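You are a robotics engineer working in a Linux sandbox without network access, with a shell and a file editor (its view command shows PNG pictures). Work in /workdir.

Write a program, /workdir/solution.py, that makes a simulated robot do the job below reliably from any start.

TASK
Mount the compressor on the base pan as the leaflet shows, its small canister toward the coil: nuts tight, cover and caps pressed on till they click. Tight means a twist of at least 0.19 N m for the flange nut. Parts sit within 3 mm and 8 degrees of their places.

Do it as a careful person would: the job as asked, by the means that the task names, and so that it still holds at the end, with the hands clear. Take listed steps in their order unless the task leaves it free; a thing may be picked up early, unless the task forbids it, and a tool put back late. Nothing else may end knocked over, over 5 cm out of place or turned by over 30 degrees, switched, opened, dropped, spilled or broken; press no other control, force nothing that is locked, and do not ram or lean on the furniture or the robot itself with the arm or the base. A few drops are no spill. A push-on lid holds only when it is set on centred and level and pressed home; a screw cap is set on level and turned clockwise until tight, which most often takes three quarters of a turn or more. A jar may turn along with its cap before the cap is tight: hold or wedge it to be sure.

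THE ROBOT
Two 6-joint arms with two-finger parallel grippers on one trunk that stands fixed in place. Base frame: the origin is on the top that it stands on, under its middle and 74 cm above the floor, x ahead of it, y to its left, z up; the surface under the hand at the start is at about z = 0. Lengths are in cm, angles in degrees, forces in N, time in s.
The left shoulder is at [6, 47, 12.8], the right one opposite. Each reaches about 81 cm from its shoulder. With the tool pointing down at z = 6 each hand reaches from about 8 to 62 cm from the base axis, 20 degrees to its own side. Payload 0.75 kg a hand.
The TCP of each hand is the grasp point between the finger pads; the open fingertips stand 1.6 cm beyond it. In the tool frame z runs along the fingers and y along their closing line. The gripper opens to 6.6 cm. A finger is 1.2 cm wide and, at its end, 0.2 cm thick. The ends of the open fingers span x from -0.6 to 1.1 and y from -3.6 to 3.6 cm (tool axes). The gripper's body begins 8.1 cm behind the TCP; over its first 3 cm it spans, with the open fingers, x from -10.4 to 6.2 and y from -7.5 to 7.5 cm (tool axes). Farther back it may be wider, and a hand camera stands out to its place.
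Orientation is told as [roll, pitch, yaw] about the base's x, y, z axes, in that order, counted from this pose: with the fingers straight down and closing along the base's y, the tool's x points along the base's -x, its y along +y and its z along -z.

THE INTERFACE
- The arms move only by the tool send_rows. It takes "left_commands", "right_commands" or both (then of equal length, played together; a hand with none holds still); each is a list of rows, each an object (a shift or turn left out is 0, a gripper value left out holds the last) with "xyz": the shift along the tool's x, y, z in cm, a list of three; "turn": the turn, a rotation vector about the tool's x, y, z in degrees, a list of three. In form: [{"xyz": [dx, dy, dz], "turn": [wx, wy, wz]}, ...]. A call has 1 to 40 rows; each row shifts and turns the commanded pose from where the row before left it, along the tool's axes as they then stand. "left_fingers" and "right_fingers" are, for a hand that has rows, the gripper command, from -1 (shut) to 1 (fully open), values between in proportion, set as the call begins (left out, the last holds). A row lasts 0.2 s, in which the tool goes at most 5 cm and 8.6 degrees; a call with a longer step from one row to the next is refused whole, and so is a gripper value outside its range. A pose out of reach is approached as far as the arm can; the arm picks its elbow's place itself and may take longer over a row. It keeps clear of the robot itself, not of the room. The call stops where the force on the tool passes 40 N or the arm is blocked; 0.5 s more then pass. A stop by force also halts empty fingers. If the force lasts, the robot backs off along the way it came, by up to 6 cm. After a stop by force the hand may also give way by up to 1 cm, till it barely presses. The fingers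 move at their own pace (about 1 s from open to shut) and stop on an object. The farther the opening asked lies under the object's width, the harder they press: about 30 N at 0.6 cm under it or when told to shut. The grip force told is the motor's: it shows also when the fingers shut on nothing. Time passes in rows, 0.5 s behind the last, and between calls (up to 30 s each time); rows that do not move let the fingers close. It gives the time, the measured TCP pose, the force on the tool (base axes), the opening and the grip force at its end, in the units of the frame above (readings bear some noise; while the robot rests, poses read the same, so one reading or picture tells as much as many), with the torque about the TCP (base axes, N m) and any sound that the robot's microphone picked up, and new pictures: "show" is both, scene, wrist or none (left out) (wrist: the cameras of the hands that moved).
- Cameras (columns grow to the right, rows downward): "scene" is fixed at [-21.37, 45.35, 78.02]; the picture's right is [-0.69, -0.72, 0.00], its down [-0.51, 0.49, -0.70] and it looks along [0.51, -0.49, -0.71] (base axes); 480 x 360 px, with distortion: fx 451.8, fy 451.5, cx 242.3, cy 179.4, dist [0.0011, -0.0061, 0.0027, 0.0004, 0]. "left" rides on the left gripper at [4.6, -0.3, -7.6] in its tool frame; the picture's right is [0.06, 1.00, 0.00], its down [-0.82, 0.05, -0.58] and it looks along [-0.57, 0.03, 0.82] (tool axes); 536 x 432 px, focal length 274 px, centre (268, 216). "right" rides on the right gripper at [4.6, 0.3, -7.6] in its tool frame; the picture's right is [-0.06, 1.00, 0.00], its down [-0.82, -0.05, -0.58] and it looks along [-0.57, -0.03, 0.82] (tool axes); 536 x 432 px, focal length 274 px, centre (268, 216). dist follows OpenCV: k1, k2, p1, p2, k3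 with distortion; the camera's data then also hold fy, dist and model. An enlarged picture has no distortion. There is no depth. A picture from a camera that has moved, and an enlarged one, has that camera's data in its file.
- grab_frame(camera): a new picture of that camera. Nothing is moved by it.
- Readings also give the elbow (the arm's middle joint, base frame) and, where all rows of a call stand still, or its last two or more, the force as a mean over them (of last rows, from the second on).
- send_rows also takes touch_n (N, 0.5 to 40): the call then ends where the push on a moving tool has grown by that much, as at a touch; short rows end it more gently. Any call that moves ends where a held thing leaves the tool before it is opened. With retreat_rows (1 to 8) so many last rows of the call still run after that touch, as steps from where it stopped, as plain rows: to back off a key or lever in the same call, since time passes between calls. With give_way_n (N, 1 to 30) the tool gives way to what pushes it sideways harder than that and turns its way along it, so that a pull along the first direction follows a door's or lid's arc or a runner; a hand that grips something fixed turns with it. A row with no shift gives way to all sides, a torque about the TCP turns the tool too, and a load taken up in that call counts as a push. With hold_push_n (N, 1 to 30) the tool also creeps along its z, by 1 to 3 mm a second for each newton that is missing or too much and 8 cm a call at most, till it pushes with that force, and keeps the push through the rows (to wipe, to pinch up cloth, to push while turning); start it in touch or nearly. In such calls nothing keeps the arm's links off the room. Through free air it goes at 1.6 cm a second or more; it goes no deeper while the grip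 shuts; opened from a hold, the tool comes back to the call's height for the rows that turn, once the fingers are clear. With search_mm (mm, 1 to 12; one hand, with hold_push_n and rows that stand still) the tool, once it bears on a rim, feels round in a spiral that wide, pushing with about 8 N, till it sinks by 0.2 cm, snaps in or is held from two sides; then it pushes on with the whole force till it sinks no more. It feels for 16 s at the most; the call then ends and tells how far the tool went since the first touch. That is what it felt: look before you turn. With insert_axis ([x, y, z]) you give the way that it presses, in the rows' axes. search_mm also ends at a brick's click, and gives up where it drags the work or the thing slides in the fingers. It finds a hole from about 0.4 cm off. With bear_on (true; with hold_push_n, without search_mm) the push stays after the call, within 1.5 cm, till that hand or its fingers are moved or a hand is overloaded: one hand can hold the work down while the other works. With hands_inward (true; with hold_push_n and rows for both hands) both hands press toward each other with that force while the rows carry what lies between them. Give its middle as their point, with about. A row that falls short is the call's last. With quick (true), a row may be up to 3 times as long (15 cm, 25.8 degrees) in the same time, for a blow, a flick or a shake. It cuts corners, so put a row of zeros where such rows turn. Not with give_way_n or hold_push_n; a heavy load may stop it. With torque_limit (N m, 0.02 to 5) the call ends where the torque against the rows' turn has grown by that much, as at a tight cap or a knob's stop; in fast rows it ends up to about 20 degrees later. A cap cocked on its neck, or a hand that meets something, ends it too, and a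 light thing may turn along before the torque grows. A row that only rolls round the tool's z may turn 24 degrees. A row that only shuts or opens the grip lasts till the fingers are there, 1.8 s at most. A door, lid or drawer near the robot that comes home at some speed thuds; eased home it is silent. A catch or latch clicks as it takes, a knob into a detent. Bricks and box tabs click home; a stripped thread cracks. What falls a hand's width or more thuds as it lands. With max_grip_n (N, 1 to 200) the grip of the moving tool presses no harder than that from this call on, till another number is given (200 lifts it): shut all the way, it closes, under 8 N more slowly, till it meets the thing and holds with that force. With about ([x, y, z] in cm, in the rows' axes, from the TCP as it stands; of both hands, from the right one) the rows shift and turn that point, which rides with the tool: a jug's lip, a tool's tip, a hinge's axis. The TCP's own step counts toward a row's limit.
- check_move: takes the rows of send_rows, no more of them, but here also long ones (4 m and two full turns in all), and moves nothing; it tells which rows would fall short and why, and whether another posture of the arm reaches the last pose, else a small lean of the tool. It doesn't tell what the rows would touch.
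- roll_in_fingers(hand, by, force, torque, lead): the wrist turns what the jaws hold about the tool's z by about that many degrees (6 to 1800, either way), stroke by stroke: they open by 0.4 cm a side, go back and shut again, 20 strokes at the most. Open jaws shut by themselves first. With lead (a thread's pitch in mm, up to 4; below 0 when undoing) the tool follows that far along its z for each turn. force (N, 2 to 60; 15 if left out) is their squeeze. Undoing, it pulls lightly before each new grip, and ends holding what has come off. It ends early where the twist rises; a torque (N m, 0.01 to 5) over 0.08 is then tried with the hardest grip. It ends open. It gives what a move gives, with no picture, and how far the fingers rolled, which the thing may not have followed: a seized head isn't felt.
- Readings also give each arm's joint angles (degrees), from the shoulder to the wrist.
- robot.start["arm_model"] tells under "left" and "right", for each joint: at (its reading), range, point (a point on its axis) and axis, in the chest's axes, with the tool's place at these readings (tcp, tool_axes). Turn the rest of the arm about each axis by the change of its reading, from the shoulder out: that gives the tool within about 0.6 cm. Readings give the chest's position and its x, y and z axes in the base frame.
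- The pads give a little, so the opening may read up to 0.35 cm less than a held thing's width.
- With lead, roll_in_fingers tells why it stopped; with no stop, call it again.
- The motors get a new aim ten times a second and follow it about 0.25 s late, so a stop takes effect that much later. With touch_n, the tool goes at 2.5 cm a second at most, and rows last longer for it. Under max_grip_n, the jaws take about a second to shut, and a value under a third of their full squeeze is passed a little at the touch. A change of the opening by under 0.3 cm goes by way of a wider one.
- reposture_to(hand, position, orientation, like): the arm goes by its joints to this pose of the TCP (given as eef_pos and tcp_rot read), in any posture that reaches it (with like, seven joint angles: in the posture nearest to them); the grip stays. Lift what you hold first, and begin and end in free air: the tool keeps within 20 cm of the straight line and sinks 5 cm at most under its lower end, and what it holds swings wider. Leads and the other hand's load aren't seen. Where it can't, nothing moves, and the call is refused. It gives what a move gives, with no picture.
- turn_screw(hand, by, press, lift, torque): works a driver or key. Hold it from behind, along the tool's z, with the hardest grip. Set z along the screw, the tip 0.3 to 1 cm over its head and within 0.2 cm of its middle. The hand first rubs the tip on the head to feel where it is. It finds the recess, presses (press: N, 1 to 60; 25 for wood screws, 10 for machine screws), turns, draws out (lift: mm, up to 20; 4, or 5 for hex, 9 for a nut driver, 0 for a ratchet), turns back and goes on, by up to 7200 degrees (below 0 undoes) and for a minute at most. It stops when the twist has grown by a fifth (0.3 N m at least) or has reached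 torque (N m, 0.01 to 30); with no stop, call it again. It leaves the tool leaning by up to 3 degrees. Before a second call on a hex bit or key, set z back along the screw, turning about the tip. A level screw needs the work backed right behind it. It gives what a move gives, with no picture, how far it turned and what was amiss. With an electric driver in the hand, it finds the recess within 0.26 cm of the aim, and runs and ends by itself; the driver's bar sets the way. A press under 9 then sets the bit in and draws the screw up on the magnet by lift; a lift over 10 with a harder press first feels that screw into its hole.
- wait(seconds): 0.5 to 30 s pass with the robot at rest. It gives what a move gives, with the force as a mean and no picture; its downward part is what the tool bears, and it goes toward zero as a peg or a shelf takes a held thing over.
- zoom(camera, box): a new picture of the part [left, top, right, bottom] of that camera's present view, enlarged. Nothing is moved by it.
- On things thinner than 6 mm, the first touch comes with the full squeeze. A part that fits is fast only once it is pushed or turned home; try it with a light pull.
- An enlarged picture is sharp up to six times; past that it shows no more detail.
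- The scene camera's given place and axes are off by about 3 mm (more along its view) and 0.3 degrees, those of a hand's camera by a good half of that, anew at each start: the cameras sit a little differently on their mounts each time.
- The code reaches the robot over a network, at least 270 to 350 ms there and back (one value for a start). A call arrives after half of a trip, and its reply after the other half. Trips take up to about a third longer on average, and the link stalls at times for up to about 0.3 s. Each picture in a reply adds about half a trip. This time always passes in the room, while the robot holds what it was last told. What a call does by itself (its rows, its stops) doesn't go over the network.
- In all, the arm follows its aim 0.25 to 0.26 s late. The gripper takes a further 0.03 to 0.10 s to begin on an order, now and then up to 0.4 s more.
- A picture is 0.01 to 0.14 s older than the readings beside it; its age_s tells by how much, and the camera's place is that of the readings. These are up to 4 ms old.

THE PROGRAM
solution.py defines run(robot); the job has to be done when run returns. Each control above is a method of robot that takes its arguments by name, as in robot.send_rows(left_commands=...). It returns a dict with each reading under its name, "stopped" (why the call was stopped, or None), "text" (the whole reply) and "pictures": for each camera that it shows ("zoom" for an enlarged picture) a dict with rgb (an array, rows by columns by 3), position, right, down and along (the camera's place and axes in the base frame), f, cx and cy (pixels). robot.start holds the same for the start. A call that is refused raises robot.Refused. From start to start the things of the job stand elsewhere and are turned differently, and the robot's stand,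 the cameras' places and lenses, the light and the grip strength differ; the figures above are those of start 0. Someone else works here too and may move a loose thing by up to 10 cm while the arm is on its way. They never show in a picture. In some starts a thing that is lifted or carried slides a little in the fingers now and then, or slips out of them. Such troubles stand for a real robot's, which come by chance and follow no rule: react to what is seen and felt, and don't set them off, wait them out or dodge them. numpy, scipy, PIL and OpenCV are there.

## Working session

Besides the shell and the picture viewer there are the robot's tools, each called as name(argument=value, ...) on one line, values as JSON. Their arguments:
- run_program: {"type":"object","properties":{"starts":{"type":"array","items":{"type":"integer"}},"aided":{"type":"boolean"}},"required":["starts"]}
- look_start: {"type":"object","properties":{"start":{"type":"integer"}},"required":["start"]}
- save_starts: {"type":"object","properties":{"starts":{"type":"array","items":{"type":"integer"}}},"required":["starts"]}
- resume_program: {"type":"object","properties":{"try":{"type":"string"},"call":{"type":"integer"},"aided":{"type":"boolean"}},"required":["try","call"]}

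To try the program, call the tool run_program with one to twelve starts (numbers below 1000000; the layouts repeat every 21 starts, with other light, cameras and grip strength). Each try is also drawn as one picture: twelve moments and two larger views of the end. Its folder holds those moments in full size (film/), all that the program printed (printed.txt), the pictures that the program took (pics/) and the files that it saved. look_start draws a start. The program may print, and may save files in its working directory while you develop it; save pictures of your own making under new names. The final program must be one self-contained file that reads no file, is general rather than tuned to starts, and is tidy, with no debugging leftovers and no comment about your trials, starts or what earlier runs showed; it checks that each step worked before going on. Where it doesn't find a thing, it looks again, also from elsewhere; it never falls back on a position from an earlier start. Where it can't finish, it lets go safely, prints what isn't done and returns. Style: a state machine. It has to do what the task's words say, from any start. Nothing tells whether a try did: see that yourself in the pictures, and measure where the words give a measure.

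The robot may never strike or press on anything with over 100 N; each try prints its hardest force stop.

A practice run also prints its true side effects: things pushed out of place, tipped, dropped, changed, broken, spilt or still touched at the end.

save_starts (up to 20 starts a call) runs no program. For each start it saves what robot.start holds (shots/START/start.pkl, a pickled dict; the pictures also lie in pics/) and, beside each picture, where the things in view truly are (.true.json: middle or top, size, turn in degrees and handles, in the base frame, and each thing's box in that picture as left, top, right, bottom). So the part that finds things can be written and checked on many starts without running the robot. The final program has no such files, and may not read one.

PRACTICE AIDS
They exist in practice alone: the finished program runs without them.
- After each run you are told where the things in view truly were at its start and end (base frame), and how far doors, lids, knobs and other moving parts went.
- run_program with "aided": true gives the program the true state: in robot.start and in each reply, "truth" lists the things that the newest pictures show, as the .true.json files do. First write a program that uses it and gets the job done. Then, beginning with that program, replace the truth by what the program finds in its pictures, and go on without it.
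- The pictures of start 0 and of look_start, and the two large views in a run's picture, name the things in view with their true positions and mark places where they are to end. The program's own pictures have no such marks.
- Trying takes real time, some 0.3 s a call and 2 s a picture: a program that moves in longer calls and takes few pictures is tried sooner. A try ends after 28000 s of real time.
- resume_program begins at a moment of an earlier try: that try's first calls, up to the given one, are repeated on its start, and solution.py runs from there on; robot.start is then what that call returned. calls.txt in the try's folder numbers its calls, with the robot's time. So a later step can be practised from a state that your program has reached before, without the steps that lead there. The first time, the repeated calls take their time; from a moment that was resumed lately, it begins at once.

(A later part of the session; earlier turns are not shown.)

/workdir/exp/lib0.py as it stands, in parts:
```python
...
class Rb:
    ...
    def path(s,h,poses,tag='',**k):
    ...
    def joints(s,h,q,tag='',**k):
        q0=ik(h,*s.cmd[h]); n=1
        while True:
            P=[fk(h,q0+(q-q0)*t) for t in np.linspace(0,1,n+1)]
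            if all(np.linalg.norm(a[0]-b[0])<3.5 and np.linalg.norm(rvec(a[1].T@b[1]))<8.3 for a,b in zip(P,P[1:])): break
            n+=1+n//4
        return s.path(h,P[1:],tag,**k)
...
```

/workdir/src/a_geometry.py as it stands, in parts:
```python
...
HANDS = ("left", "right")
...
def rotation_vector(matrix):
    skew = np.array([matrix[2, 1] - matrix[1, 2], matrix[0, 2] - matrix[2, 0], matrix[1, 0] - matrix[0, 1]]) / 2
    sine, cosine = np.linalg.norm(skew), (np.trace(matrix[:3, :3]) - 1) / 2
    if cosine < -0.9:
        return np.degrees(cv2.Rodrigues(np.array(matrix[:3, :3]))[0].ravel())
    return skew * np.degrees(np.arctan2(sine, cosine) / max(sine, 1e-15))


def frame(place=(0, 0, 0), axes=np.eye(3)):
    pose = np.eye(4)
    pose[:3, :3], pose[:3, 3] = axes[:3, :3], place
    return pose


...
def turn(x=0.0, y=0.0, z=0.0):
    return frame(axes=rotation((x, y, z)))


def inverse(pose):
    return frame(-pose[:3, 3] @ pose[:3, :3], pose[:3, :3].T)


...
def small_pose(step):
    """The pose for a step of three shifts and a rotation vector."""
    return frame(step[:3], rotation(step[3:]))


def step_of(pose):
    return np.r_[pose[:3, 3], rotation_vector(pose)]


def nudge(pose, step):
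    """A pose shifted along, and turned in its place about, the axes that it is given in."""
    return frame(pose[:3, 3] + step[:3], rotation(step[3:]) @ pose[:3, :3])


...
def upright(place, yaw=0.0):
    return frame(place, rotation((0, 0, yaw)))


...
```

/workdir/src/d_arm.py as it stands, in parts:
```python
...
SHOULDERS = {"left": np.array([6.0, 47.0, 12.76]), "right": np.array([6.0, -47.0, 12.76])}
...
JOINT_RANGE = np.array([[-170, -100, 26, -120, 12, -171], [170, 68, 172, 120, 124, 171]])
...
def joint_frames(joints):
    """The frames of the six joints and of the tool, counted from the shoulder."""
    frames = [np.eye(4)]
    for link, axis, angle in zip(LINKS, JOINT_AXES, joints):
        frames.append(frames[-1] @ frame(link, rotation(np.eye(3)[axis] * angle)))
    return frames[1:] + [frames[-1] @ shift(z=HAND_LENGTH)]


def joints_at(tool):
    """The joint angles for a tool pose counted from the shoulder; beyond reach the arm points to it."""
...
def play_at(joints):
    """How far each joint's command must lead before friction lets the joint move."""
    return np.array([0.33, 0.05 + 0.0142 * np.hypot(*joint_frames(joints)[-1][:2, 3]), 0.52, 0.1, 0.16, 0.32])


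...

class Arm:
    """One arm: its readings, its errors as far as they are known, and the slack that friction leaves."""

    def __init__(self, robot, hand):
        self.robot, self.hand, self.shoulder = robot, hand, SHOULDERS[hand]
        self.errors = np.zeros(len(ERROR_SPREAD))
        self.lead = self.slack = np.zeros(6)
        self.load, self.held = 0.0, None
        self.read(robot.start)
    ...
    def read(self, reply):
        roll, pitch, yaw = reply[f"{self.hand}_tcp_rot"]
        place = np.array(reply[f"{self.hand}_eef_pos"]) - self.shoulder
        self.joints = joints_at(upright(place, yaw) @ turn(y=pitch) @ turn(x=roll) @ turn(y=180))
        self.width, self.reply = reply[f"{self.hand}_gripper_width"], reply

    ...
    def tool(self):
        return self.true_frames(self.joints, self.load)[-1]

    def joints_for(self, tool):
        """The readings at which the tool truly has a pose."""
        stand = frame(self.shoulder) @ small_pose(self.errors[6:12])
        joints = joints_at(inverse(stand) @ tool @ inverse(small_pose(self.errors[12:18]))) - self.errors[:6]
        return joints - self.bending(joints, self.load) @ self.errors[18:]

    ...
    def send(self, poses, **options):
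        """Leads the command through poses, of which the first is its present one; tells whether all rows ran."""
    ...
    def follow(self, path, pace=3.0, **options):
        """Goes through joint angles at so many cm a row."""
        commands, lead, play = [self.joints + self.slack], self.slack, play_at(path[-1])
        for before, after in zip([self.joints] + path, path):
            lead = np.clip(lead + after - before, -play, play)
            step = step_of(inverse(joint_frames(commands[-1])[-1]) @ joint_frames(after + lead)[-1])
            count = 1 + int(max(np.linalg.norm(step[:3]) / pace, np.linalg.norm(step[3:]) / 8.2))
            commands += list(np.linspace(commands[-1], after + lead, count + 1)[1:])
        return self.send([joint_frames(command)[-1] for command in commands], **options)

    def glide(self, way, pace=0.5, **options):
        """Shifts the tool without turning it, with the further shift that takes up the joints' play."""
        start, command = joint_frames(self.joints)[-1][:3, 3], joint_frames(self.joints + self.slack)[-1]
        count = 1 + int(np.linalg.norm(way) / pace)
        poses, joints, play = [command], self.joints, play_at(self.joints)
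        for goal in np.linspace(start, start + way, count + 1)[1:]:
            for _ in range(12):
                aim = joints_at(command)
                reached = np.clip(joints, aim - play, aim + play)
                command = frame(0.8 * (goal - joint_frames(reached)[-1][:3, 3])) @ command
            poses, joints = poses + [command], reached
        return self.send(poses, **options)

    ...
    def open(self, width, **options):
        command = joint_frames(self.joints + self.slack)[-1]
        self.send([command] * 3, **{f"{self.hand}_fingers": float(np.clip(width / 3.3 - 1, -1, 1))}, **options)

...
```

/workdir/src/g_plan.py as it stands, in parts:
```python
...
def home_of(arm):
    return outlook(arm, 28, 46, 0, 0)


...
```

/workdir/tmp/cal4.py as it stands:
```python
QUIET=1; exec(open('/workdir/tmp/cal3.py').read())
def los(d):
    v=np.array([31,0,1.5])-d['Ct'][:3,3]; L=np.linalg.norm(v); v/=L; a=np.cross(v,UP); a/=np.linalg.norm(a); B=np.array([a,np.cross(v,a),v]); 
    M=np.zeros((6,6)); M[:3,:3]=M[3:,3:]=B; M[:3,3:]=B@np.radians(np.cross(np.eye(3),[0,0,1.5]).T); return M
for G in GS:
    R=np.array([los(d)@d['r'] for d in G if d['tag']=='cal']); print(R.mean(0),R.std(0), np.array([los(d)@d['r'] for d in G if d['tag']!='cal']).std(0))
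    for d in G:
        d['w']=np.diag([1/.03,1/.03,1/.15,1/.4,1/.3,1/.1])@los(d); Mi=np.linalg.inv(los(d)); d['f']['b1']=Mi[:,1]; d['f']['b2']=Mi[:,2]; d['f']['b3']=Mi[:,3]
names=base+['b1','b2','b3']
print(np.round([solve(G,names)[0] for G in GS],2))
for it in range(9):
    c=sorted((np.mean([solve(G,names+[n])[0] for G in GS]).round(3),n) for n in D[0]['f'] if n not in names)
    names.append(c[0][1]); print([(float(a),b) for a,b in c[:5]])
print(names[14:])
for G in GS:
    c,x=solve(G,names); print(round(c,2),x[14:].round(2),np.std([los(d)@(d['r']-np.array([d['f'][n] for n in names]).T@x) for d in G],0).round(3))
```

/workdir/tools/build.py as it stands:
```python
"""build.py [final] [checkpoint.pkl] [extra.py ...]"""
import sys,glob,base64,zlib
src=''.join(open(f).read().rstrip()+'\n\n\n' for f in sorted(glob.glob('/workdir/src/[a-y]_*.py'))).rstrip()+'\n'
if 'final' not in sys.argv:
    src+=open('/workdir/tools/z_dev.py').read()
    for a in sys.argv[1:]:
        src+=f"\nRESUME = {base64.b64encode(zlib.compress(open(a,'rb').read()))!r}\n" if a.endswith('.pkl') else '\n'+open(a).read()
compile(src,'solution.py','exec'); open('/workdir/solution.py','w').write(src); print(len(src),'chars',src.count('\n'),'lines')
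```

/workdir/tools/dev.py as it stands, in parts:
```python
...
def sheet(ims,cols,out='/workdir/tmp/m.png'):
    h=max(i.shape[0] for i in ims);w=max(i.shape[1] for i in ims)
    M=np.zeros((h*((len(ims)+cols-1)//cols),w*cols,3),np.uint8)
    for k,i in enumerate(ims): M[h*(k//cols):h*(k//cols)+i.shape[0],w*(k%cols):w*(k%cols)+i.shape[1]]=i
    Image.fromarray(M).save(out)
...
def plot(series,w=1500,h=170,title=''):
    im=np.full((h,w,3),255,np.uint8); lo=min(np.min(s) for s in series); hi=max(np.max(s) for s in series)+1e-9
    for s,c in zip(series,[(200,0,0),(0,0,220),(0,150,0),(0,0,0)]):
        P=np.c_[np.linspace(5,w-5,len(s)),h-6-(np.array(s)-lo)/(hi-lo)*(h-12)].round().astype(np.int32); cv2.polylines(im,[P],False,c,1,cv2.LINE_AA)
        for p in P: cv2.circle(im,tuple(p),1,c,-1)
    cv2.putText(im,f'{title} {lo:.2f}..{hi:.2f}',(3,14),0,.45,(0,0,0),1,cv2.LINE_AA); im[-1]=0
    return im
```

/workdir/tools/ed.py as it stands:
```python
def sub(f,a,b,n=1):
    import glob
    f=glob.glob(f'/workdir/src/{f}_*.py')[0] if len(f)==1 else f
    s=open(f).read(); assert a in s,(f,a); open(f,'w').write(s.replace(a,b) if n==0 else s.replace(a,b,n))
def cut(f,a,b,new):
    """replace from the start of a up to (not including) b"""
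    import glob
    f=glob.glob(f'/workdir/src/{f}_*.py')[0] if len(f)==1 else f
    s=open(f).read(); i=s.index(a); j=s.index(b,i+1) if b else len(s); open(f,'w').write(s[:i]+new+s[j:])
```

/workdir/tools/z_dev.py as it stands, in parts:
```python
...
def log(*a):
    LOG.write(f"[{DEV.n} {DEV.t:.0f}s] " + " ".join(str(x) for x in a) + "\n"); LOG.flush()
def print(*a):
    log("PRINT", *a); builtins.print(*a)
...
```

View /workdir/tmp/m.png

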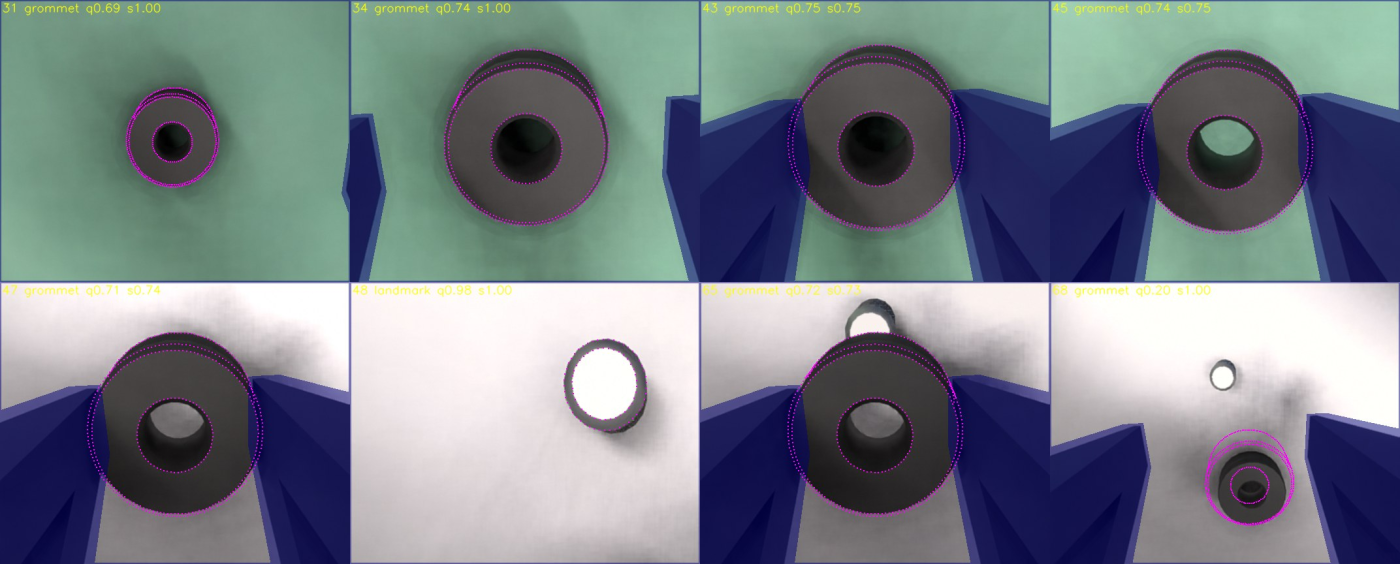

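```bash
cd /workdir && cat exp/e6.py exp/e7.py; cat tmp/t2.py | head -60; cat tmp/cal5.py | head -40
```

```text
import pickle
def run(robot):
    rng=np.random.default_rng(0); log=[]
    try:
        h='left'; a=Arm(robot,h); C=[frame(joint_frames(a.joints)[-1][:3,3])@turn(y=180)]
        def go(q,n,tag,**k):
            P=[C[0]]+[joint_frames(x)[-1] for x in np.linspace(joints_at(C[0]),q,n+1)[1:]]
            a.send([row_between(*p) for p in zip(P,P[1:])],**k); C[0]=P[-1]
            log.append(dict(tag=tag,cmd=q,q=a.joints,force=a.reply[h+'_force'],text=a.reply['text'],t=a.reply['time_s']))
        q=joints_at(frame(np.array([29,5,16])-a.shoulder)@turn(y=180)); go(q,12,'go')
        for j,st in [(1,.2),(2,.15),(4,.1),(0,.1),(3,.1)]:
            for s in [1]*10+[-1]*20+[1]*10:
                q=q+np.eye(6)[j]*st*s; go(q,1,f'j{j}')
        for k in range(6): go(q,3,'zero')
        for k in range(60): go(q+rng.normal(0,1,6)*[.4,.8,.8,.4,.6,.5],4,'rand')
    finally: pickle.dump(log,open('log.pkl','wb'))
import pickle
def run(robot):
    rng=np.random.default_rng(0); log=[]
    try:
        h='left'; a=Arm(robot,h); C=[frame(joint_frames(a.joints)[-1][:3,3])@turn(y=180)]
        def go(P,tag,**k):
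            P=[C[0]]+P
            a.send([row_between(*p) for p in zip(P,P[1:])],**k); C[0]=P[-1]
            log.append(dict(tag=tag,cmd=joints_at(P[-1]),q=a.joints,force=a.reply[h+'_force'],text=a.reply['text'],t=a.reply['time_s']))
        T=frame(np.array([29,5,16])-a.shoulder)@turn(y=180); q=joints_at(T); go([joint_frames(x)[-1] for x in np.linspace(joints_at(C[0]),q,13)[1:]],'go')
        for k in range(25): go([T],'zero')
        for k in range(25): go([shift(z=.01*(k%2))@T],'tiny')
        up=lambda zs,B=T:[shift(z=z)@B for z in zs]
        for k in range(20): go(up([1,2,2,1.5,1,.5,0]),'rep')
        for k in range(20): go(up([1,2,2]+list(np.linspace(1.8,0,15))),'slow')
        for k in range(25): go(up([1,2,2]+list(np.linspace(1.8,0,15)),shift(*rng.normal(0,.2,3))@T),'slowshift')
        for k in range(25): go(up([1,2,2,1.5,1,.5,0],shift(*rng.normal(0,.2,3))@T),'repshift')
        for k in range(25):
            q=joints_at(shift(*rng.normal(0,.2,3))@T)
            go([joint_frames(q+np.array([.5,.9,.5,.3,.4,.5])*(-1)**i*(1-i/11))[-1] for i in range(12)],'dither')
        go(up([1,2,2,1.5,1,.5,0]),'x')
        for k in range(40): go(up([-.05*k]),'creep')
    finally: pickle.dump(log,open('log.pkl','wb'))
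import pickle,numpy as np
SEQ=pickle.load(open('tmp/seq.pkl','rb'))
def cost(C,Q,j,p,c):
    s=0;E=[]
    for dc,dq in zip(np.diff(C[:,j]),np.diff(Q[:,j])):
        a=s+dc; pred=a-np.clip(a,-p,p)*(1-c); E.append(pred-dq); s=np.clip(a-dq,-p,p)
    return np.sqrt(np.mean(np.square(E[3:])))
for j in (0,1,2,4,5):
    print(j,[tuple(float(round(v,2)) for v in min((cost(C,Q,j,p,0),p) for p in np.arange(0,1.2,.02))) for n,_,C,Q in SEQ],np.round(min((np.mean([cost(C,Q,j,p,c) for n,_,C,Q in SEQ]),p,c) for p in np.arange(0,1.2,.03) for c in(0,.05,.1,.15)),3))
src=open('/workdir/tmp/cal4.py').read(); a,b=src.split("names=base+"); exec(a)
S=pan2(**d0)
for d in D:
    v=View(dict(rgb=np.zeros((432,536,3)),f=274,cx=268,cy=216),d['h']); hidefingers(v,d['h'],6.6); P=inverse(d['Ct'])@shift(31,0,0)
    X,U,N=v.trace(S,P); ok=v.at(v.clear,U)>0; X,U,N=X[ok],U[ok],N[ok]
    J=np.array([((v.project(apply(P@small_pose(e*1e-3),X))-U)*N).sum(1)/1e-3 for e in np.eye(6)]).T; u=(U-v.centre)/274; r2=(u**2).sum(1,keepdims=True)
    for n,du in dict(f=u*2.74,asp=u*[2.74,0],cx=u*0+[3,0],cy=u*0+[0,3],k1=u*r2*274*.02,k2=u*r2**2*274*.02,skew=u[:,::-1]*[2.74,0]).items(): d['f'][n]=np.linalg.lstsq(J,(du*N).sum(1))[0]
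exec("names=base+"+b)
```

```bash
cd /workdir && cat > exp/e9.py <<'E'
def run(robot):
    rng=np.random.default_rng(0); L=[]
    class R:
        start=robot.start
        def send_rows(s,**k):
            r=robot.send_rows(**k); h='left' if 'left_commands' in k else 'right'
            L.append(dict(h=h,rows=k[h+'_commands'],reply={a:b for a,b in r.items() if a not in('pictures','truth')},tag=tag[0])); return r
    tag=['go']; A={h:Arm(R(),h) for h in HANDS}
    try:
        for a in A.values(): a.follow([a.joints-[0,8,0,0,0,0],home_of(a)])
        for h,a in A.items():
            side=np.sign(a.shoulder[1])
            for r,yaw,lean in ((20,0,0),(35,100,10),(45,-90,20),(50,0,0),(54,170,10),(57,110,20),(48,100,30)):
                b=np.radians(-65*side); T=frame(a.shoulder*(1,1,0)+(r*np.cos(b),r*np.sin(b),19 if r<40 else 12))@turn(z=yaw*side)@turn(y=180+lean)
                tag[0]='go'; a.follow([a.joints-[0,8,0,0,0,0],np.clip(a.joints_for(T),*JOINT_RANGE)-[0,8,0,0,0,0],np.clip(a.joints_for(T),*JOINT_RANGE)])
                for k in range(14):
                    tag[0]='glide'; a.glide(T[:3,3]+rng.normal(0,(.5 if k<7 else .15),3)-a.tool[:3,3])
                for k in range(5):
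                    tag[0]='down'; a.glide(np.array([0,0,-.25]),pace=.2)
                tag[0]='zero'; a.open(6.6); a.open(6.6)
            tag[0]='go'; a.follow([a.joints-[0,14,0,0,0,0],home_of(a)])
    finally: pickle.dump((L,{a:b for a,b in robot.start.items() if a not in('pictures','truth')}),open('log.pkl','wb'))
E
python3 tools/build.py exp/e9.py
```

```text
74975 chars 1557 lines
```

run_program(starts=[8,0,4], aided=true)

```text
start 8: the program crashed; ended at 9 s after 4 calls; force stops 0; side effects: none; picture: runs/015_start8/film.png
truly, at the start (base frame, cm): compressor middle [29.0, 24.8, 6.4], turned -174.0 degrees; rubber grommet middle [14.2, -3.3, 0.8], turned -8.0 degrees; rubber grommet middle [13.5, -29.0, 0.8], turned 123.0 degrees; rubber grommet middle [9.4, -18.3, 0.8], turned -144.0 degrees; overload protector middle [18.1, 41.0, 0.7], turned 86.0 degrees; flange nut middle [30.8, -20.0, 0.5], turned -156.0 degrees; flange nut middle [30.9, -33.8, 0.5], turned -163.0 degrees; flange nut middle [17.3, -17.1, 0.5], turned 56.0 degrees; terminal cover middle [11.5, 13.4, 1.2], turned -146.0 degrees; red pipe cap middle [36.8, 38.2, 0.8], turned -4.0 degrees; blue pipe cap middle [31.7, 42.9, 0.8], turned 107.0 degrees; nut driver middle [33.0, -39.0, 9.3], turned -90.0 degrees; base pan middle [31.0, 0.0, 3.9], turned -90.0 degrees; leaflet middle [61.0, -10.7, 13.3], turned -81.0 degrees
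truly, at the end (base frame, cm): compressor middle [29.0, 24.8, 6.4], turned -174.0 degrees; rubber grommet middle [14.2, -3.3, 0.8], turned -8.0 degrees; rubber grommet middle [13.5, -29.0, 0.8], turned 123.0 degrees; rubber grommet middle [9.4, -18.3, 0.8], turned -144.0 degrees; overload protector middle [18.1, 41.0, 0.7], turned 86.0 degrees; flange nut middle [30.8, -20.0, 0.5], turned -156.0 degrees; flange nut middle [30.9, -33.8, 0.5], turned -163.0 degrees; flange nut middle [17.3, -17.1, 0.5], turned 56.0 degrees; terminal cover middle [11.5, 13.4, 1.2], turned -146.0 degrees; red pipe cap middle [36.8, 38.2, 0.8], turned -4.0 degrees; blue pipe cap middle [31.7, 42.9, 0.8], turned 107.0 degrees; nut driver middle [33.0, -39.0, 9.3], turned -90.0 degrees; base pan middle [31.0, 0.0, 3.9], turned -90.0 degrees
Traceback (most recent call last):
  File "solution.py", line 1552, in run
    tag[0]='glide'; a.glide(T[:3,3]+rng.normal(0,(.5 if k<7 else .15),3)-a.tool[:3,3])
                    ~~~~~~~^^^^^^^^^^^^^^^^^^^^^^^^^^^^^^^^^^^^^^^^^^^^^^^^^^^^^^^^^^^
  File "solution.py", line 1498, in _dev_glide
    before = self.tool; r = _glide(self, way, *a, **k); CALLS.write(f"      glide {way} went {gap(before, self.tool)} lead {self.lead}\n"); return r
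                                                        ^^^^^
NameError: name 'CALLS' is not defined

start 0: the program crashed; ended at 9 s after 4 calls; force stops 0; side effects: none; picture: runs/015_start0/film.png
truly, at the start (base frame, cm): compressor middle [38.5, 27.5, 6.4], turned 152.0 degrees; rubber grommet middle [27.0, -42.8, 0.8], turned 110.0 degrees; rubber grommet middle [17.5, -2.9, 0.8], turned -34.0 degrees; rubber grommet middle [18.1, -37.2, 0.8], turned -156.0 degrees; overload protector middle [5.7, 9.2, 0.7], turned -12.0 degrees; flange nut middle [31.7, -24.2, 0.5], turned -59.0 degrees; flange nut middle [47.3, -3.6, 0.5], turned -6.0 degrees; terminal cover middle [16.1, 5.2, 1.2], turned 95.0 degrees; red pipe cap middle [22.9, 19.3, 0.8], turned -128.0 degrees; blue pipe cap middle [23.7, 32.9, 0.8], turned 119.0 degrees; nut driver middle [33.0, -39.0, 9.3], turned -90.0 degrees; base pan middle [31.0, 0.0, 3.9], turned -90.0 degrees
truly, at the end (base frame, cm): compressor middle [38.5, 27.5, 6.4], turned 152.0 degrees; rubber grommet middle [27.0, -42.8, 0.8], turned 110.0 degrees; rubber grommet middle [17.5, -2.9, 0.8], turned -34.0 degrees; rubber grommet middle [18.1, -37.2, 0.8], turned -156.0 degrees; overload protector middle [5.7, 9.2, 0.7], turned -12.0 degrees; flange nut middle [31.7, -24.2, 0.5], turned -59.0 degrees; flange nut middle [47.3, -3.6, 0.5], turned -6.0 degrees; flange nut middle [45.1, -10.4, 0.5], turned -61.0 degrees; terminal cover middle [16.1, 5.2, 1.2], turned 95.0 degrees; red pipe cap middle [22.9, 19.3, 0.8], turned -128.0 degrees; blue pipe cap middle [23.7, 32.9, 0.8], turned 119.0 degrees; nut driver middle [33.0, -39.0, 9.3], turned -90.0 degrees; base pan middle [31.0, 0.0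, 3.9], turned -90.0 degrees
Traceback (most recent call last):
  File "solution.py", line 1552, in run
    tag[0]='glide'; a.glide(T[:3,3]+rng.normal(0,(.5 if k<7 else .15),3)-a.tool[:3,3])
                    ~~~~~~~^^^^^^^^^^^^^^^^^^^^^^^^^^^^^^^^^^^^^^^^^^^^^^^^^^^^^^^^^^^
  File "solution.py", line 1498, in _dev_glide
    before = self.tool; r = _glide(self, way, *a, **k); CALLS.write(f"      glide {way} went {gap(before, self.tool)} lead {self.lead}\n"); return r
                                                        ^^^^^
NameError: name 'CALLS' is not defined

start 4: the program crashed; ended at 11 s after 4 calls; force stops 0; side effects: none; picture: runs/015_start4/film.png
truly, at the start (base frame, cm): compressor middle [36.2, 26.4, 6.4], turned 84.0 degrees; rubber grommet middle [21.3, 11.4, 0.8], turned -49.0 degrees; rubber grommet middle [8.1, -34.4, 0.8], turned -170.0 degrees; rubber grommet middle [11.3, -17.4, 0.8], turned -27.0 degrees; overload protector middle [19.3, 36.5, 0.7], turned -118.0 degrees; flange nut middle [37.6, -26.4, 0.5], turned 165.0 degrees; flange nut middle [14.7, -32.0, 0.5], turned 27.0 degrees; flange nut middle [38.5, -30.9, 0.5], turned 0.0 degrees; terminal cover middle [33.0, 44.4, 1.2], turned 51.0 degrees; red pipe cap middle [9.8, 5.3, 0.8], turned 11.0 degrees; blue pipe cap middle [23.1, 17.3, 0.8], turned 155.0 degrees; base pan middle [26.0, -5.0, 3.9], turned -90.0 degrees; leaflet middle [53.6, -9.3, 13.3], turned -92.0 degrees; nut driver middle [28.0, -44.0, 9.3], turned -90.0 degrees
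truly, at the end (base frame, cm): compressor middle [36.2, 26.4, 6.4], turned 84.0 degrees; rubber grommet middle [21.3, 11.4, 0.8], turned -49.0 degrees; rubber grommet middle [8.1, -34.4, 0.8], turned -170.0 degrees; rubber grommet middle [11.3, -17.4, 0.8], turned -27.0 degrees; overload protector middle [19.3, 36.5, 0.7], turned -118.0 degrees; flange nut middle [37.6, -26.4, 0.5], turned 165.0 degrees; flange nut middle [14.7, -32.0, 0.5], turned 27.0 degrees; flange nut middle [38.5, -30.9, 0.5], turned 0.0 degrees; terminal cover middle [33.0, 44.4, 1.2], turned 51.0 degrees; red pipe cap middle [9.8, 5.3, 0.8], turned 11.0 degrees; blue pipe cap middle [23.1, 17.3, 0.8], turned 155.0 degrees; nut driver middle [28.0, -44.0, 9.3], turned -90.0 degrees; base pan middle [26.0, -5.0, 3.9], turned -90.0 degrees
Traceback (most recent call last):
  File "solution.py", line 1552, in run
    tag[0]='glide'; a.glide(T[:3,3]+rng.normal(0,(.5 if k<7 else .15),3)-a.tool[:3,3])
                    ~~~~~~~^^^^^^^^^^^^^^^^^^^^^^^^^^^^^^^^^^^^^^^^^^^^^^^^^^^^^^^^^^^
  File "solution.py", line 1498, in _dev_glide
    before = self.tool; r = _glide(self, way, *a, **k); CALLS.write(f"      glide {way} went {gap(before, self.tool)} lead {self.lead}\n"); return r
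                                                        ^^^^^
NameError: name 'CALLS' is not defined
```

```bash
cd /workdir && sed -i '1i Arm.glide=_glide' exp/e9.py && python3 tools/build.py exp/e9.py
```

```text
74992 chars 1558 lines
```

run_program(starts=[8,0,4], aided=true)

```text
start 8: the program crashed; ended at 62 s after 47 calls; force stops 0; side effects: none; picture: runs/016_start8/film.png
truly, at the start (base frame, cm): compressor middle [29.0, 24.8, 6.4], turned -174.0 degrees; rubber grommet middle [14.2, -3.3, 0.8], turned -8.0 degrees; rubber grommet middle [13.5, -29.0, 0.8], turned 123.0 degrees; rubber grommet middle [9.4, -18.3, 0.8], turned -144.0 degrees; overload protector middle [18.1, 41.0, 0.7], turned 86.0 degrees; flange nut middle [30.8, -20.0, 0.5], turned -156.0 degrees; flange nut middle [30.9, -33.8, 0.5], turned -163.0 degrees; flange nut middle [17.3, -17.1, 0.5], turned 56.0 degrees; terminal cover middle [11.5, 13.4, 1.2], turned -146.0 degrees; red pipe cap middle [36.8, 38.2, 0.8], turned -4.0 degrees; blue pipe cap middle [31.7, 42.9, 0.8], turned 107.0 degrees; nut driver middle [33.0, -39.0, 9.3], turned -90.0 degrees; base pan middle [31.0, 0.0, 3.9], turned -90.0 degrees; leaflet middle [61.0, -10.7, 13.3], turned -81.0 degrees
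truly, at the end (base frame, cm): compressor middle [29.0, 24.8, 6.4], turned -174.0 degrees; rubber grommet middle [14.2, -3.3, 0.8], turned -8.0 degrees; rubber grommet middle [13.5, -29.0, 0.8], turned 123.0 degrees; rubber grommet middle [9.4, -18.3, 0.8], turned -144.0 degrees; overload protector middle [18.1, 41.0, 0.7], turned 86.0 degrees; flange nut middle [30.8, -20.0, 0.5], turned -156.0 degrees; flange nut middle [30.9, -33.8, 0.5], turned -163.0 degrees; flange nut middle [17.3, -17.1, 0.5], turned 56.0 degrees; terminal cover middle [11.5, 13.4, 1.2], turned -146.0 degrees; red pipe cap middle [36.8, 38.2, 0.8], turned -4.0 degrees; blue pipe cap middle [31.7, 42.9, 0.8], turned 107.0 degrees; nut driver middle [33.0, -39.0, 9.3], turned -90.0 degrees; base pan middle [31.0, 0.0, 3.9], turned -90.0 degrees
Traceback (most recent call last):
  File "solution.py", line 1551, in run
    tag[0]='go'; a.follow([a.joints-[0,8,0,0,0,0],np.clip(a.joints_for(T),*JOINT_RANGE)-[0,8,0,0,0,0],np.clip(a.joints_for(T),*JOINT_RANGE)])
                 ~~~~~~~~^^^^^^^^^^^^^^^^^^^^^^^^^^^^^^^^^^^^^^^^^^^^^^^^^^^^^^^^^^^^^^^^^^^^^^^^^^^^^^^^^^^^^^^^^^^^^^^^^^^^^^^^^^^^^^^^^^^^
  File "solution.py", line 665, in follow
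    return self.send([joint_frames(command)[-1] for command in commands], **options)
           ~~~~~~~~~^^^^^^^^^^^^^^^^^^^^^^^^^^^^^^^^^^^^^^^^^^^^^^^^^^^^^^^^^^^^^^^^
  File "solution.py", line 649, in send
    self.read(self.robot.send_rows(**{f"{self.hand}_commands": rows[first:first + 40]}, **options))
              ~~~~~~~~~~~~~~~~~~~~^^^^^^^^^^^^^^^^^^^^^^^^^^^^^^^^^^^^^^^^^^^^^^^^^^^^^^^^^^^^^^^^
  File "solution.py", line 1542, in send_rows
    r=robot.send_rows(**k); h='left' if 'left_commands' in k else 'right'
Refused: row 3 steps farther than a row can; nothing moved

start 0: the program crashed; ended at 66 s after 47 calls; force stops 0; side effects: none; picture: runs/016_start0/film.png
truly, at the start (base frame, cm): compressor middle [38.5, 27.5, 6.4], turned 152.0 degrees; rubber grommet middle [27.0, -42.8, 0.8], turned 110.0 degrees; rubber grommet middle [17.5, -2.9, 0.8], turned -34.0 degrees; rubber grommet middle [18.1, -37.2, 0.8], turned -156.0 degrees; overload protector middle [5.7, 9.2, 0.7], turned -12.0 degrees; flange nut middle [31.7, -24.2, 0.5], turned -59.0 degrees; flange nut middle [47.3, -3.6, 0.5], turned -6.0 degrees; terminal cover middle [16.1, 5.2, 1.2], turned 95.0 degrees; red pipe cap middle [22.9, 19.3, 0.8], turned -128.0 degrees; blue pipe cap middle [23.7, 32.9, 0.8], turned 119.0 degrees; nut driver middle [33.0, -39.0, 9.3], turned -90.0 degrees; base pan middle [31.0, 0.0, 3.9], turned -90.0 degrees
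truly, at the end (base frame, cm): compressor middle [38.5, 27.5, 6.4], turned 152.0 degrees; rubber grommet middle [27.0, -42.8, 0.8], turned 110.0 degrees; rubber grommet middle [17.5, -2.9, 0.8], turned -34.0 degrees; rubber grommet middle [18.1, -37.2, 0.8], turned -156.0 degrees; overload protector middle [5.7, 9.2, 0.7], turned -12.0 degrees; flange nut middle [31.7, -24.2, 0.5], turned -59.0 degrees; flange nut middle [47.3, -3.6, 0.5], turned -6.0 degrees; flange nut middle [45.1, -10.4, 0.5], turned -61.0 degrees; terminal cover middle [16.1, 5.2, 1.2], turned 95.0 degrees; red pipe cap middle [22.9, 19.3, 0.8], turned -128.0 degrees; blue pipe cap middle [23.7, 32.9, 0.8], turned 119.0 degrees; nut driver middle [33.0, -39.0, 9.3], turned -90.0 degrees; base pan middle [31.0, 0.0, 3.9], turned -90.0 degrees
Traceback (most recent call last):
  File "solution.py", line 1551, in run
    tag[0]='go'; a.follow([a.joints-[0,8,0,0,0,0],np.clip(a.joints_for(T),*JOINT_RANGE)-[0,8,0,0,0,0],np.clip(a.joints_for(T),*JOINT_RANGE)])
                 ~~~~~~~~^^^^^^^^^^^^^^^^^^^^^^^^^^^^^^^^^^^^^^^^^^^^^^^^^^^^^^^^^^^^^^^^^^^^^^^^^^^^^^^^^^^^^^^^^^^^^^^^^^^^^^^^^^^^^^^^^^^^
  File "solution.py", line 665, in follow
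    return self.send([joint_frames(command)[-1] for command in commands], **options)
           ~~~~~~~~~^^^^^^^^^^^^^^^^^^^^^^^^^^^^^^^^^^^^^^^^^^^^^^^^^^^^^^^^^^^^^^^^
  File "solution.py", line 649, in send
    self.read(self.robot.send_rows(**{f"{self.hand}_commands": rows[first:first + 40]}, **options))
              ~~~~~~~~~~~~~~~~~~~~^^^^^^^^^^^^^^^^^^^^^^^^^^^^^^^^^^^^^^^^^^^^^^^^^^^^^^^^^^^^^^^^
  File "solution.py", line 1542, in send_rows
    r=robot.send_rows(**k); h='left' if 'left_commands' in k else 'right'
Refused: row 3 steps farther than a row can; nothing moved

start 4: the program crashed; ended at 69 s after 47 calls; force stops 0; side effects: none; picture: runs/016_start4/film.png
truly, at the start (base frame, cm): compressor middle [36.2, 26.4, 6.4], turned 84.0 degrees; rubber grommet middle [21.3, 11.4, 0.8], turned -49.0 degrees; rubber grommet middle [8.1, -34.4, 0.8], turned -170.0 degrees; rubber grommet middle [11.3, -17.4, 0.8], turned -27.0 degrees; overload protector middle [19.3, 36.5, 0.7], turned -118.0 degrees; flange nut middle [37.6, -26.4, 0.5], turned 165.0 degrees; flange nut middle [14.7, -32.0, 0.5], turned 27.0 degrees; flange nut middle [38.5, -30.9, 0.5], turned 0.0 degrees; terminal cover middle [33.0, 44.4, 1.2], turned 51.0 degrees; red pipe cap middle [9.8, 5.3, 0.8], turned 11.0 degrees; blue pipe cap middle [23.1, 17.3, 0.8], turned 155.0 degrees; base pan middle [26.0, -5.0, 3.9], turned -90.0 degrees; leaflet middle [53.6, -9.3, 13.3], turned -92.0 degrees; nut driver middle [28.0, -44.0, 9.3], turned -90.0 degrees
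truly, at the end (base frame, cm): compressor middle [36.2, 26.4, 6.4], turned 84.0 degrees; rubber grommet middle [21.3, 11.4, 0.8], turned -49.0 degrees; rubber grommet middle [8.1, -34.4, 0.8], turned -170.0 degrees; rubber grommet middle [11.3, -17.4, 0.8], turned -27.0 degrees; overload protector middle [19.3, 36.5, 0.7], turned -118.0 degrees; flange nut middle [37.6, -26.4, 0.5], turned 165.0 degrees; flange nut middle [14.7, -32.0, 0.5], turned 27.0 degrees; flange nut middle [38.5, -30.9, 0.5], turned 0.0 degrees; terminal cover middle [33.0, 44.4, 1.2], turned 51.0 degrees; red pipe cap middle [9.8, 5.3, 0.8], turned 11.0 degrees; nut driver middle [28.0, -44.0, 9.3], turned -90.0 degrees; base pan middle [26.0, -5.0, 3.9], turned -90.0 degrees; leaflet middle [53.6, -9.3, 13.3], turned -92.0 degrees
Traceback (most recent call last):
  File "solution.py", line 1551, in run
    tag[0]='go'; a.follow([a.joints-[0,8,0,0,0,0],np.clip(a.joints_for(T),*JOINT_RANGE)-[0,8,0,0,0,0],np.clip(a.joints_for(T),*JOINT_RANGE)])
                 ~~~~~~~~^^^^^^^^^^^^^^^^^^^^^^^^^^^^^^^^^^^^^^^^^^^^^^^^^^^^^^^^^^^^^^^^^^^^^^^^^^^^^^^^^^^^^^^^^^^^^^^^^^^^^^^^^^^^^^^^^^^^
  File "solution.py", line 665, in follow
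    return self.send([joint_frames(command)[-1] for command in commands], **options)
           ~~~~~~~~~^^^^^^^^^^^^^^^^^^^^^^^^^^^^^^^^^^^^^^^^^^^^^^^^^^^^^^^^^^^^^^^^
  File "solution.py", line 649, in send
    self.read(self.robot.send_rows(**{f"{self.hand}_commands": rows[first:first + 40]}, **options))
              ~~~~~~~~~~~~~~~~~~~~^^^^^^^^^^^^^^^^^^^^^^^^^^^^^^^^^^^^^^^^^^^^^^^^^^^^^^^^^^^^^^^^
  File "solution.py", line 1542, in send_rows
    r=robot.send_rows(**k); h='left' if 'left_commands' in k else 'right'
Refused: row 3 steps farther than a row can; nothing moved
```

```bash
cd /workdir && python3 - <<'E'
exec(open('/workdir/tools/ed.py').read())
sub('d','''class Arm:''','''def poses_along(start, end, pace):
    """The tool's poses after each row of an even move of the joints."""
    for count in itertools.count(1):
        poses = [joint_frames(joints)[-1] for joints in np.linspace(start, end, count + 1)]
        steps = np.array([step_of(inverse(before) @ after) for before, after in zip(poses, poses[1:])])
        if (np.linalg.norm(steps.reshape(-1, 2, 3), axis=2) < (pace, 8.2)).all():
            return poses[1:]


class Arm:''')
cut('d','        commands, lead, play = [self.joints + self.slack]','    def glide','''        poses, lead, play = [joint_frames(self.joints + self.slack)[-1]], self.slack, play_at(path[-1])
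        for before, after in zip([self.joints] + path, path):
            command, lead = before + lead, np.clip(lead + after - before, -play, play)
            poses += poses_along(command, after + lead, pace)
        return self.send(poses, **options)

''')
E
python3 tools/build.py exp/e9.py
```

```text
75217 chars 1565 lines
```

run_program(starts=[8,4], aided=true)

```text
start 8: the program ran to its end; ended at 443 s after 314 calls; force stops 0; side effects: none; picture: runs/017_start8/film.png
truly, at the start (base frame, cm): compressor middle [29.0, 24.8, 6.4], turned -174.0 degrees; rubber grommet middle [14.2, -3.3, 0.8], turned -8.0 degrees; rubber grommet middle [13.5, -29.0, 0.8], turned 123.0 degrees; rubber grommet middle [9.4, -18.3, 0.8], turned -144.0 degrees; overload protector middle [18.1, 41.0, 0.7], turned 86.0 degrees; flange nut middle [30.8, -20.0, 0.5], turned -156.0 degrees; flange nut middle [30.9, -33.8, 0.5], turned -163.0 degrees; flange nut middle [17.3, -17.1, 0.5], turned 56.0 degrees; terminal cover middle [11.5, 13.4, 1.2], turned -146.0 degrees; red pipe cap middle [36.8, 38.2, 0.8], turned -4.0 degrees; blue pipe cap middle [31.7, 42.9, 0.8], turned 107.0 degrees; nut driver middle [33.0, -39.0, 9.3], turned -90.0 degrees; base pan middle [31.0, 0.0, 3.9], turned -90.0 degrees; leaflet middle [61.0, -10.7, 13.3], turned -81.0 degrees
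truly, at the end (base frame, cm): compressor middle [29.0, 24.8, 6.4], turned -174.0 degrees; rubber grommet middle [14.2, -3.3, 0.8], turned -8.0 degrees; rubber grommet middle [13.5, -29.0, 0.8], turned 123.0 degrees; rubber grommet middle [9.4, -18.3, 0.8], turned -144.0 degrees; overload protector middle [18.1, 41.0, 0.7], turned 86.0 degrees; flange nut middle [30.8, -20.0, 0.5], turned -156.0 degrees; flange nut middle [30.9, -33.8, 0.5], turned -163.0 degrees; flange nut middle [17.3, -17.1, 0.5], turned 56.0 degrees; terminal cover middle [11.5, 13.4, 1.2], turned -146.0 degrees; red pipe cap middle [36.8, 38.2, 0.8], turned -4.0 degrees; blue pipe cap middle [31.7, 42.9, 0.8], turned 107.0 degrees; nut driver middle [33.0, -39.0, 9.3], turned -90.0 degrees

start 4: the program ran to its end; ended at 484 s after 314 calls; force stops 0; side effects: none; picture: runs/017_start4/film.png
truly, at the start (base frame, cm): compressor middle [36.2, 26.4, 6.4], turned 84.0 degrees; rubber grommet middle [21.3, 11.4, 0.8], turned -49.0 degrees; rubber grommet middle [8.1, -34.4, 0.8], turned -170.0 degrees; rubber grommet middle [11.3, -17.4, 0.8], turned -27.0 degrees; overload protector middle [19.3, 36.5, 0.7], turned -118.0 degrees; flange nut middle [37.6, -26.4, 0.5], turned 165.0 degrees; flange nut middle [14.7, -32.0, 0.5], turned 27.0 degrees; flange nut middle [38.5, -30.9, 0.5], turned 0.0 degrees; terminal cover middle [33.0, 44.4, 1.2], turned 51.0 degrees; red pipe cap middle [9.8, 5.3, 0.8], turned 11.0 degrees; blue pipe cap middle [23.1, 17.3, 0.8], turned 155.0 degrees; base pan middle [26.0, -5.0, 3.9], turned -90.0 degrees; leaflet middle [53.6, -9.3, 13.3], turned -92.0 degrees; nut driver middle [28.0, -44.0, 9.3], turned -90.0 degrees
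truly, at the end (base frame, cm): compressor middle [36.2, 26.4, 6.4], turned 84.0 degrees; rubber grommet middle [21.3, 11.4, 0.8], turned -49.0 degrees; rubber grommet middle [8.1, -34.4, 0.8], turned -170.0 degrees; rubber grommet middle [11.3, -17.4, 0.8], turned -27.0 degrees; overload protector middle [19.3, 36.5, 0.7], turned -118.0 degrees; flange nut middle [37.6, -26.4, 0.5], turned 165.0 degrees; flange nut middle [14.7, -32.0, 0.5], turned 27.0 degrees; flange nut middle [38.5, -30.9, 0.5], turned 0.0 degrees; terminal cover middle [33.0, 44.4, 1.2], turned 51.0 degrees; red pipe cap middle [9.8, 5.3, 0.8], turned 11.0 degrees; blue pipe cap middle [23.1, 17.3, 0.8], turned 155.0 degrees; nut driver middle [28.0, -44.0, 9.3], turned -90.0 degrees
```

```bash
cd /workdir && cat > tmp/id1.py <<'E'
exec(open('/workdir/tools/dev.py').read())
from scipy.optimize import least_squares
def pose_of(r,h):
    roll,pitch,yaw=r[h+'_tcp_rot']; return upright(np.array(r[h+'_eef_pos'])-SHOULDERS[h],yaw)@turn(y=pitch)@turn(x=roll)@turn(y=180)
def load(run,h):
    L,st=pickle.load(open(f'/workdir/runs/{run}/log.pkl','rb')); L=[e for e in L if e['h']==h]
    M=np.eye(4); Ms=[]
    for e in L:
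        e['M']=[]
        for r in e['rows']: M=M@small_pose(r['xyz']+r['turn']); e['M'].append(M)
        Ms.append(M)
    Q=np.array([joints_at(pose_of(e['reply'],h)) for e in L]); P0=pose_of(st,h)
    return L,Ms,Q,P0
if __name__=='__main__':
  ims=[]
  for run,h in (('017_start8','right'),):
    L,Ms,Q,P0=load(run,h)
    f=lambda x:(np.array([joints_at(nudge(P0,x)@M) for M in Ms])-Q)
    x=least_squares(lambda x:f(x).ravel(),np.zeros(6)).x; D=f(x); print(x,nudge(P0,x),SHOULDERS[h])
    ims+=[plot([D[:,j],0*D[:,j]],title=f'j{j}') for j in range(6)]
    print([i for i,e in enumerate(L) if 'short' in e['reply']['text'] or 'reach' in e['reply']['text']])
  sheet(ims,1)
E
python3 tmp/id1.py
```

```text
[ 0.135  0.028  0.275 -0.865 -0.597 -0.013] [[-1.    -0.003 -0.009 33.585]
 [-0.003  1.    -0.017 -0.012]
 [ 0.009 -0.017 -1.     7.725]
 [ 0.     0.     0.     1.   ]] [  6.   -47.    12.76]
[]
```

View /workdir/tmp/m.png

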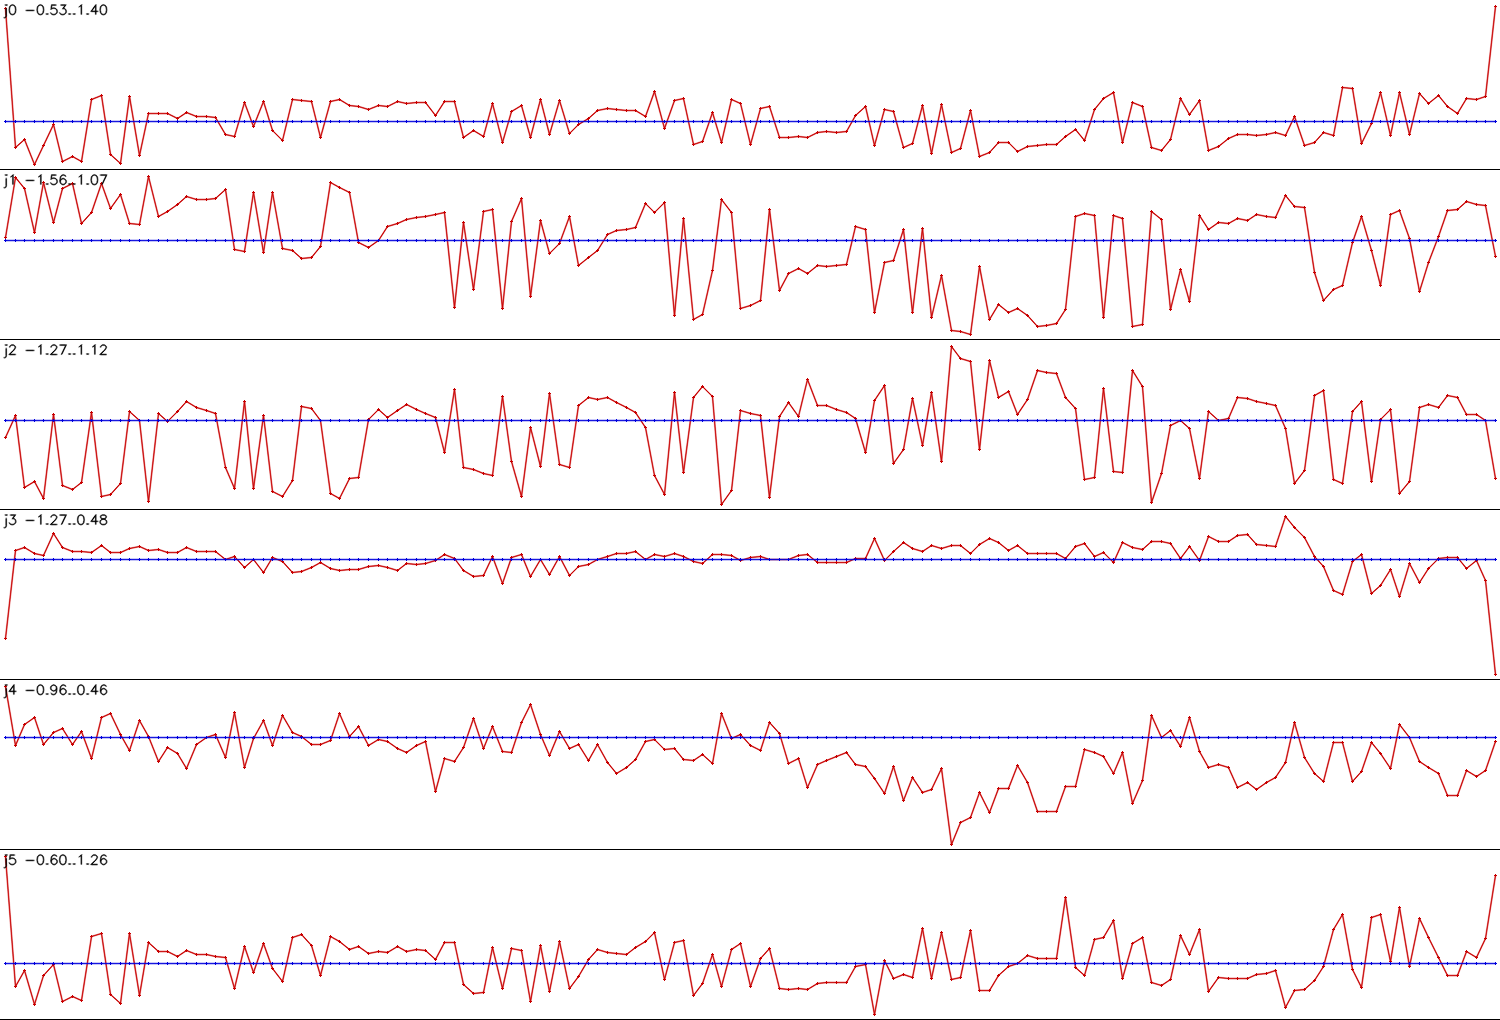

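```bash
cd /workdir && cat > tmp/id2.py <<'E'
exec(open('/workdir/tmp/id1.py').read().split("if __name__")[0])
ims=[]
for run,h in (('017_start8','right'),('017_start8','left'),('017_start4','right'),('017_start4','left')):
    L,Ms,Q,P0=load(run,h)
    lev=np.sin(np.radians(np.cumsum(Q[:,[1,2,4]],1)+(11,0,0)))
    sg=np.tanh(np.diff(Q,axis=0,prepend=Q[:1])/.08); sg[[e['tag']=='go' for e in L]]=0
    def f(x):
        D=np.array([joints_at(nudge(P0,x)@M) for M in Ms])-Q; out=[];co=[]
        for j in range(6):
            B={1:np.c_[np.ones(len(Q)),lev[:,:2]],2:np.c_[np.ones(len(Q)),lev[:,1]]}.get(j,np.ones((len(Q),1)))
            A=np.c_[B*sg[:,j:j+1],B] if j in(1,2) else B*sg[:,j:j+1]
            w=(np.abs(sg[:,j])>.9)*1.+.2*(j not in(1,2))
            c=np.linalg.lstsq(A*w[:,None],D[:,j]*w)[0]; out.append((D[:,j]-A@c)*w); co.append(c)
        return np.array(out),co,D
    x=least_squares(lambda x:f(x)[0].ravel(),np.zeros(6)).x; R,co,D=f(x); C=nudge(P0,x)
    print(run,h,'cmd0',C[:3,3]+SHOULDERS[h],rotation_vector(C@turn(y=180)),'read',P0[:3,3]+SHOULDERS[h],rotation_vector(P0@turn(y=180)),'lead0',joints_at(C)-joints_at(P0)); print('  ',co,R.std(1))
    if not ims: ims+=[plot([D[:,j],0*D[:,j],R[j]],title=f'j{j}') for j in range(6)]
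sheet(ims,1)
E
python3 tmp/id2.py
```

```text
017_start8 right cmd0 [ 39.521 -47.105  20.872] [ 0.467 -0.153  0.183] read [ 39.45 -47.04  20.21] [-0.102  1.1    0.201] lead0 [-0.452 -0.788 -0.386  0.575 -0.073 -0.481]
   [array([0.256]), array([-0.027,  0.499,  0.494, -4.405, -0.935,  3.381]), array([ 1.303, -0.773, -0.386, -0.258]), array([0.1]), array([0.123]), array([0.24])] [0.099 0.125 0.247 0.097 0.189 0.165]
017_start8 left cmd0 [31.513 27.622 32.171] [ 0.17   0.044 -0.096] read [31.62 27.49 31.68] [ 0.701  0.799 -0.105] lead0 [ 0.05  -0.658 -0.247  0.037 -0.018  0.053]
   [array([0.343]), array([ 0.298,  0.481,  0.114,  0.147, -0.857, -0.924]), array([ 0.352,  0.2  , -1.743,  1.408]), array([0.073]), array([0.107]), array([0.302])] [0.1   0.187 0.2   0.088 0.176 0.197]
017_start4 right cmd0 [34.874 -3.88  23.242] [-0.213  0.027  0.545] read [34.95 -3.75 22.37] [-1.103  0.795  0.508] lead0 [ 0.042 -1.384  0.802 -0.151 -0.586 -0.056]
   [array([0.309]), array([ 0.875,  0.476, -0.415, -1.629, -0.845,  1.265]), array([ 0.611, -0.139,  1.416, -1.849]), array([0.118]), array([0.105]), array([0.299])] [0.076 0.08  0.154 0.042 0.23  0.17 ]
017_start4 left cmd0 [30.74  28.355 32.223] [ 0.952  0.534 -0.272] read [30.62 28.55 32.15] [ 0.602  0.899 -0.205] lead0 [-0.473  0.4   -0.583  0.518  0.102 -0.248]
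   [array([0.297]), array([ 0.853,  0.46 , -0.432, -0.173, -0.818,  0.392]), array([ 0.828, -0.287,  0.454, -0.956]), array([0.046]), array([0.124]), array([0.329])] [0.078 0.144 0.167 0.108 0.159 0.158]
```

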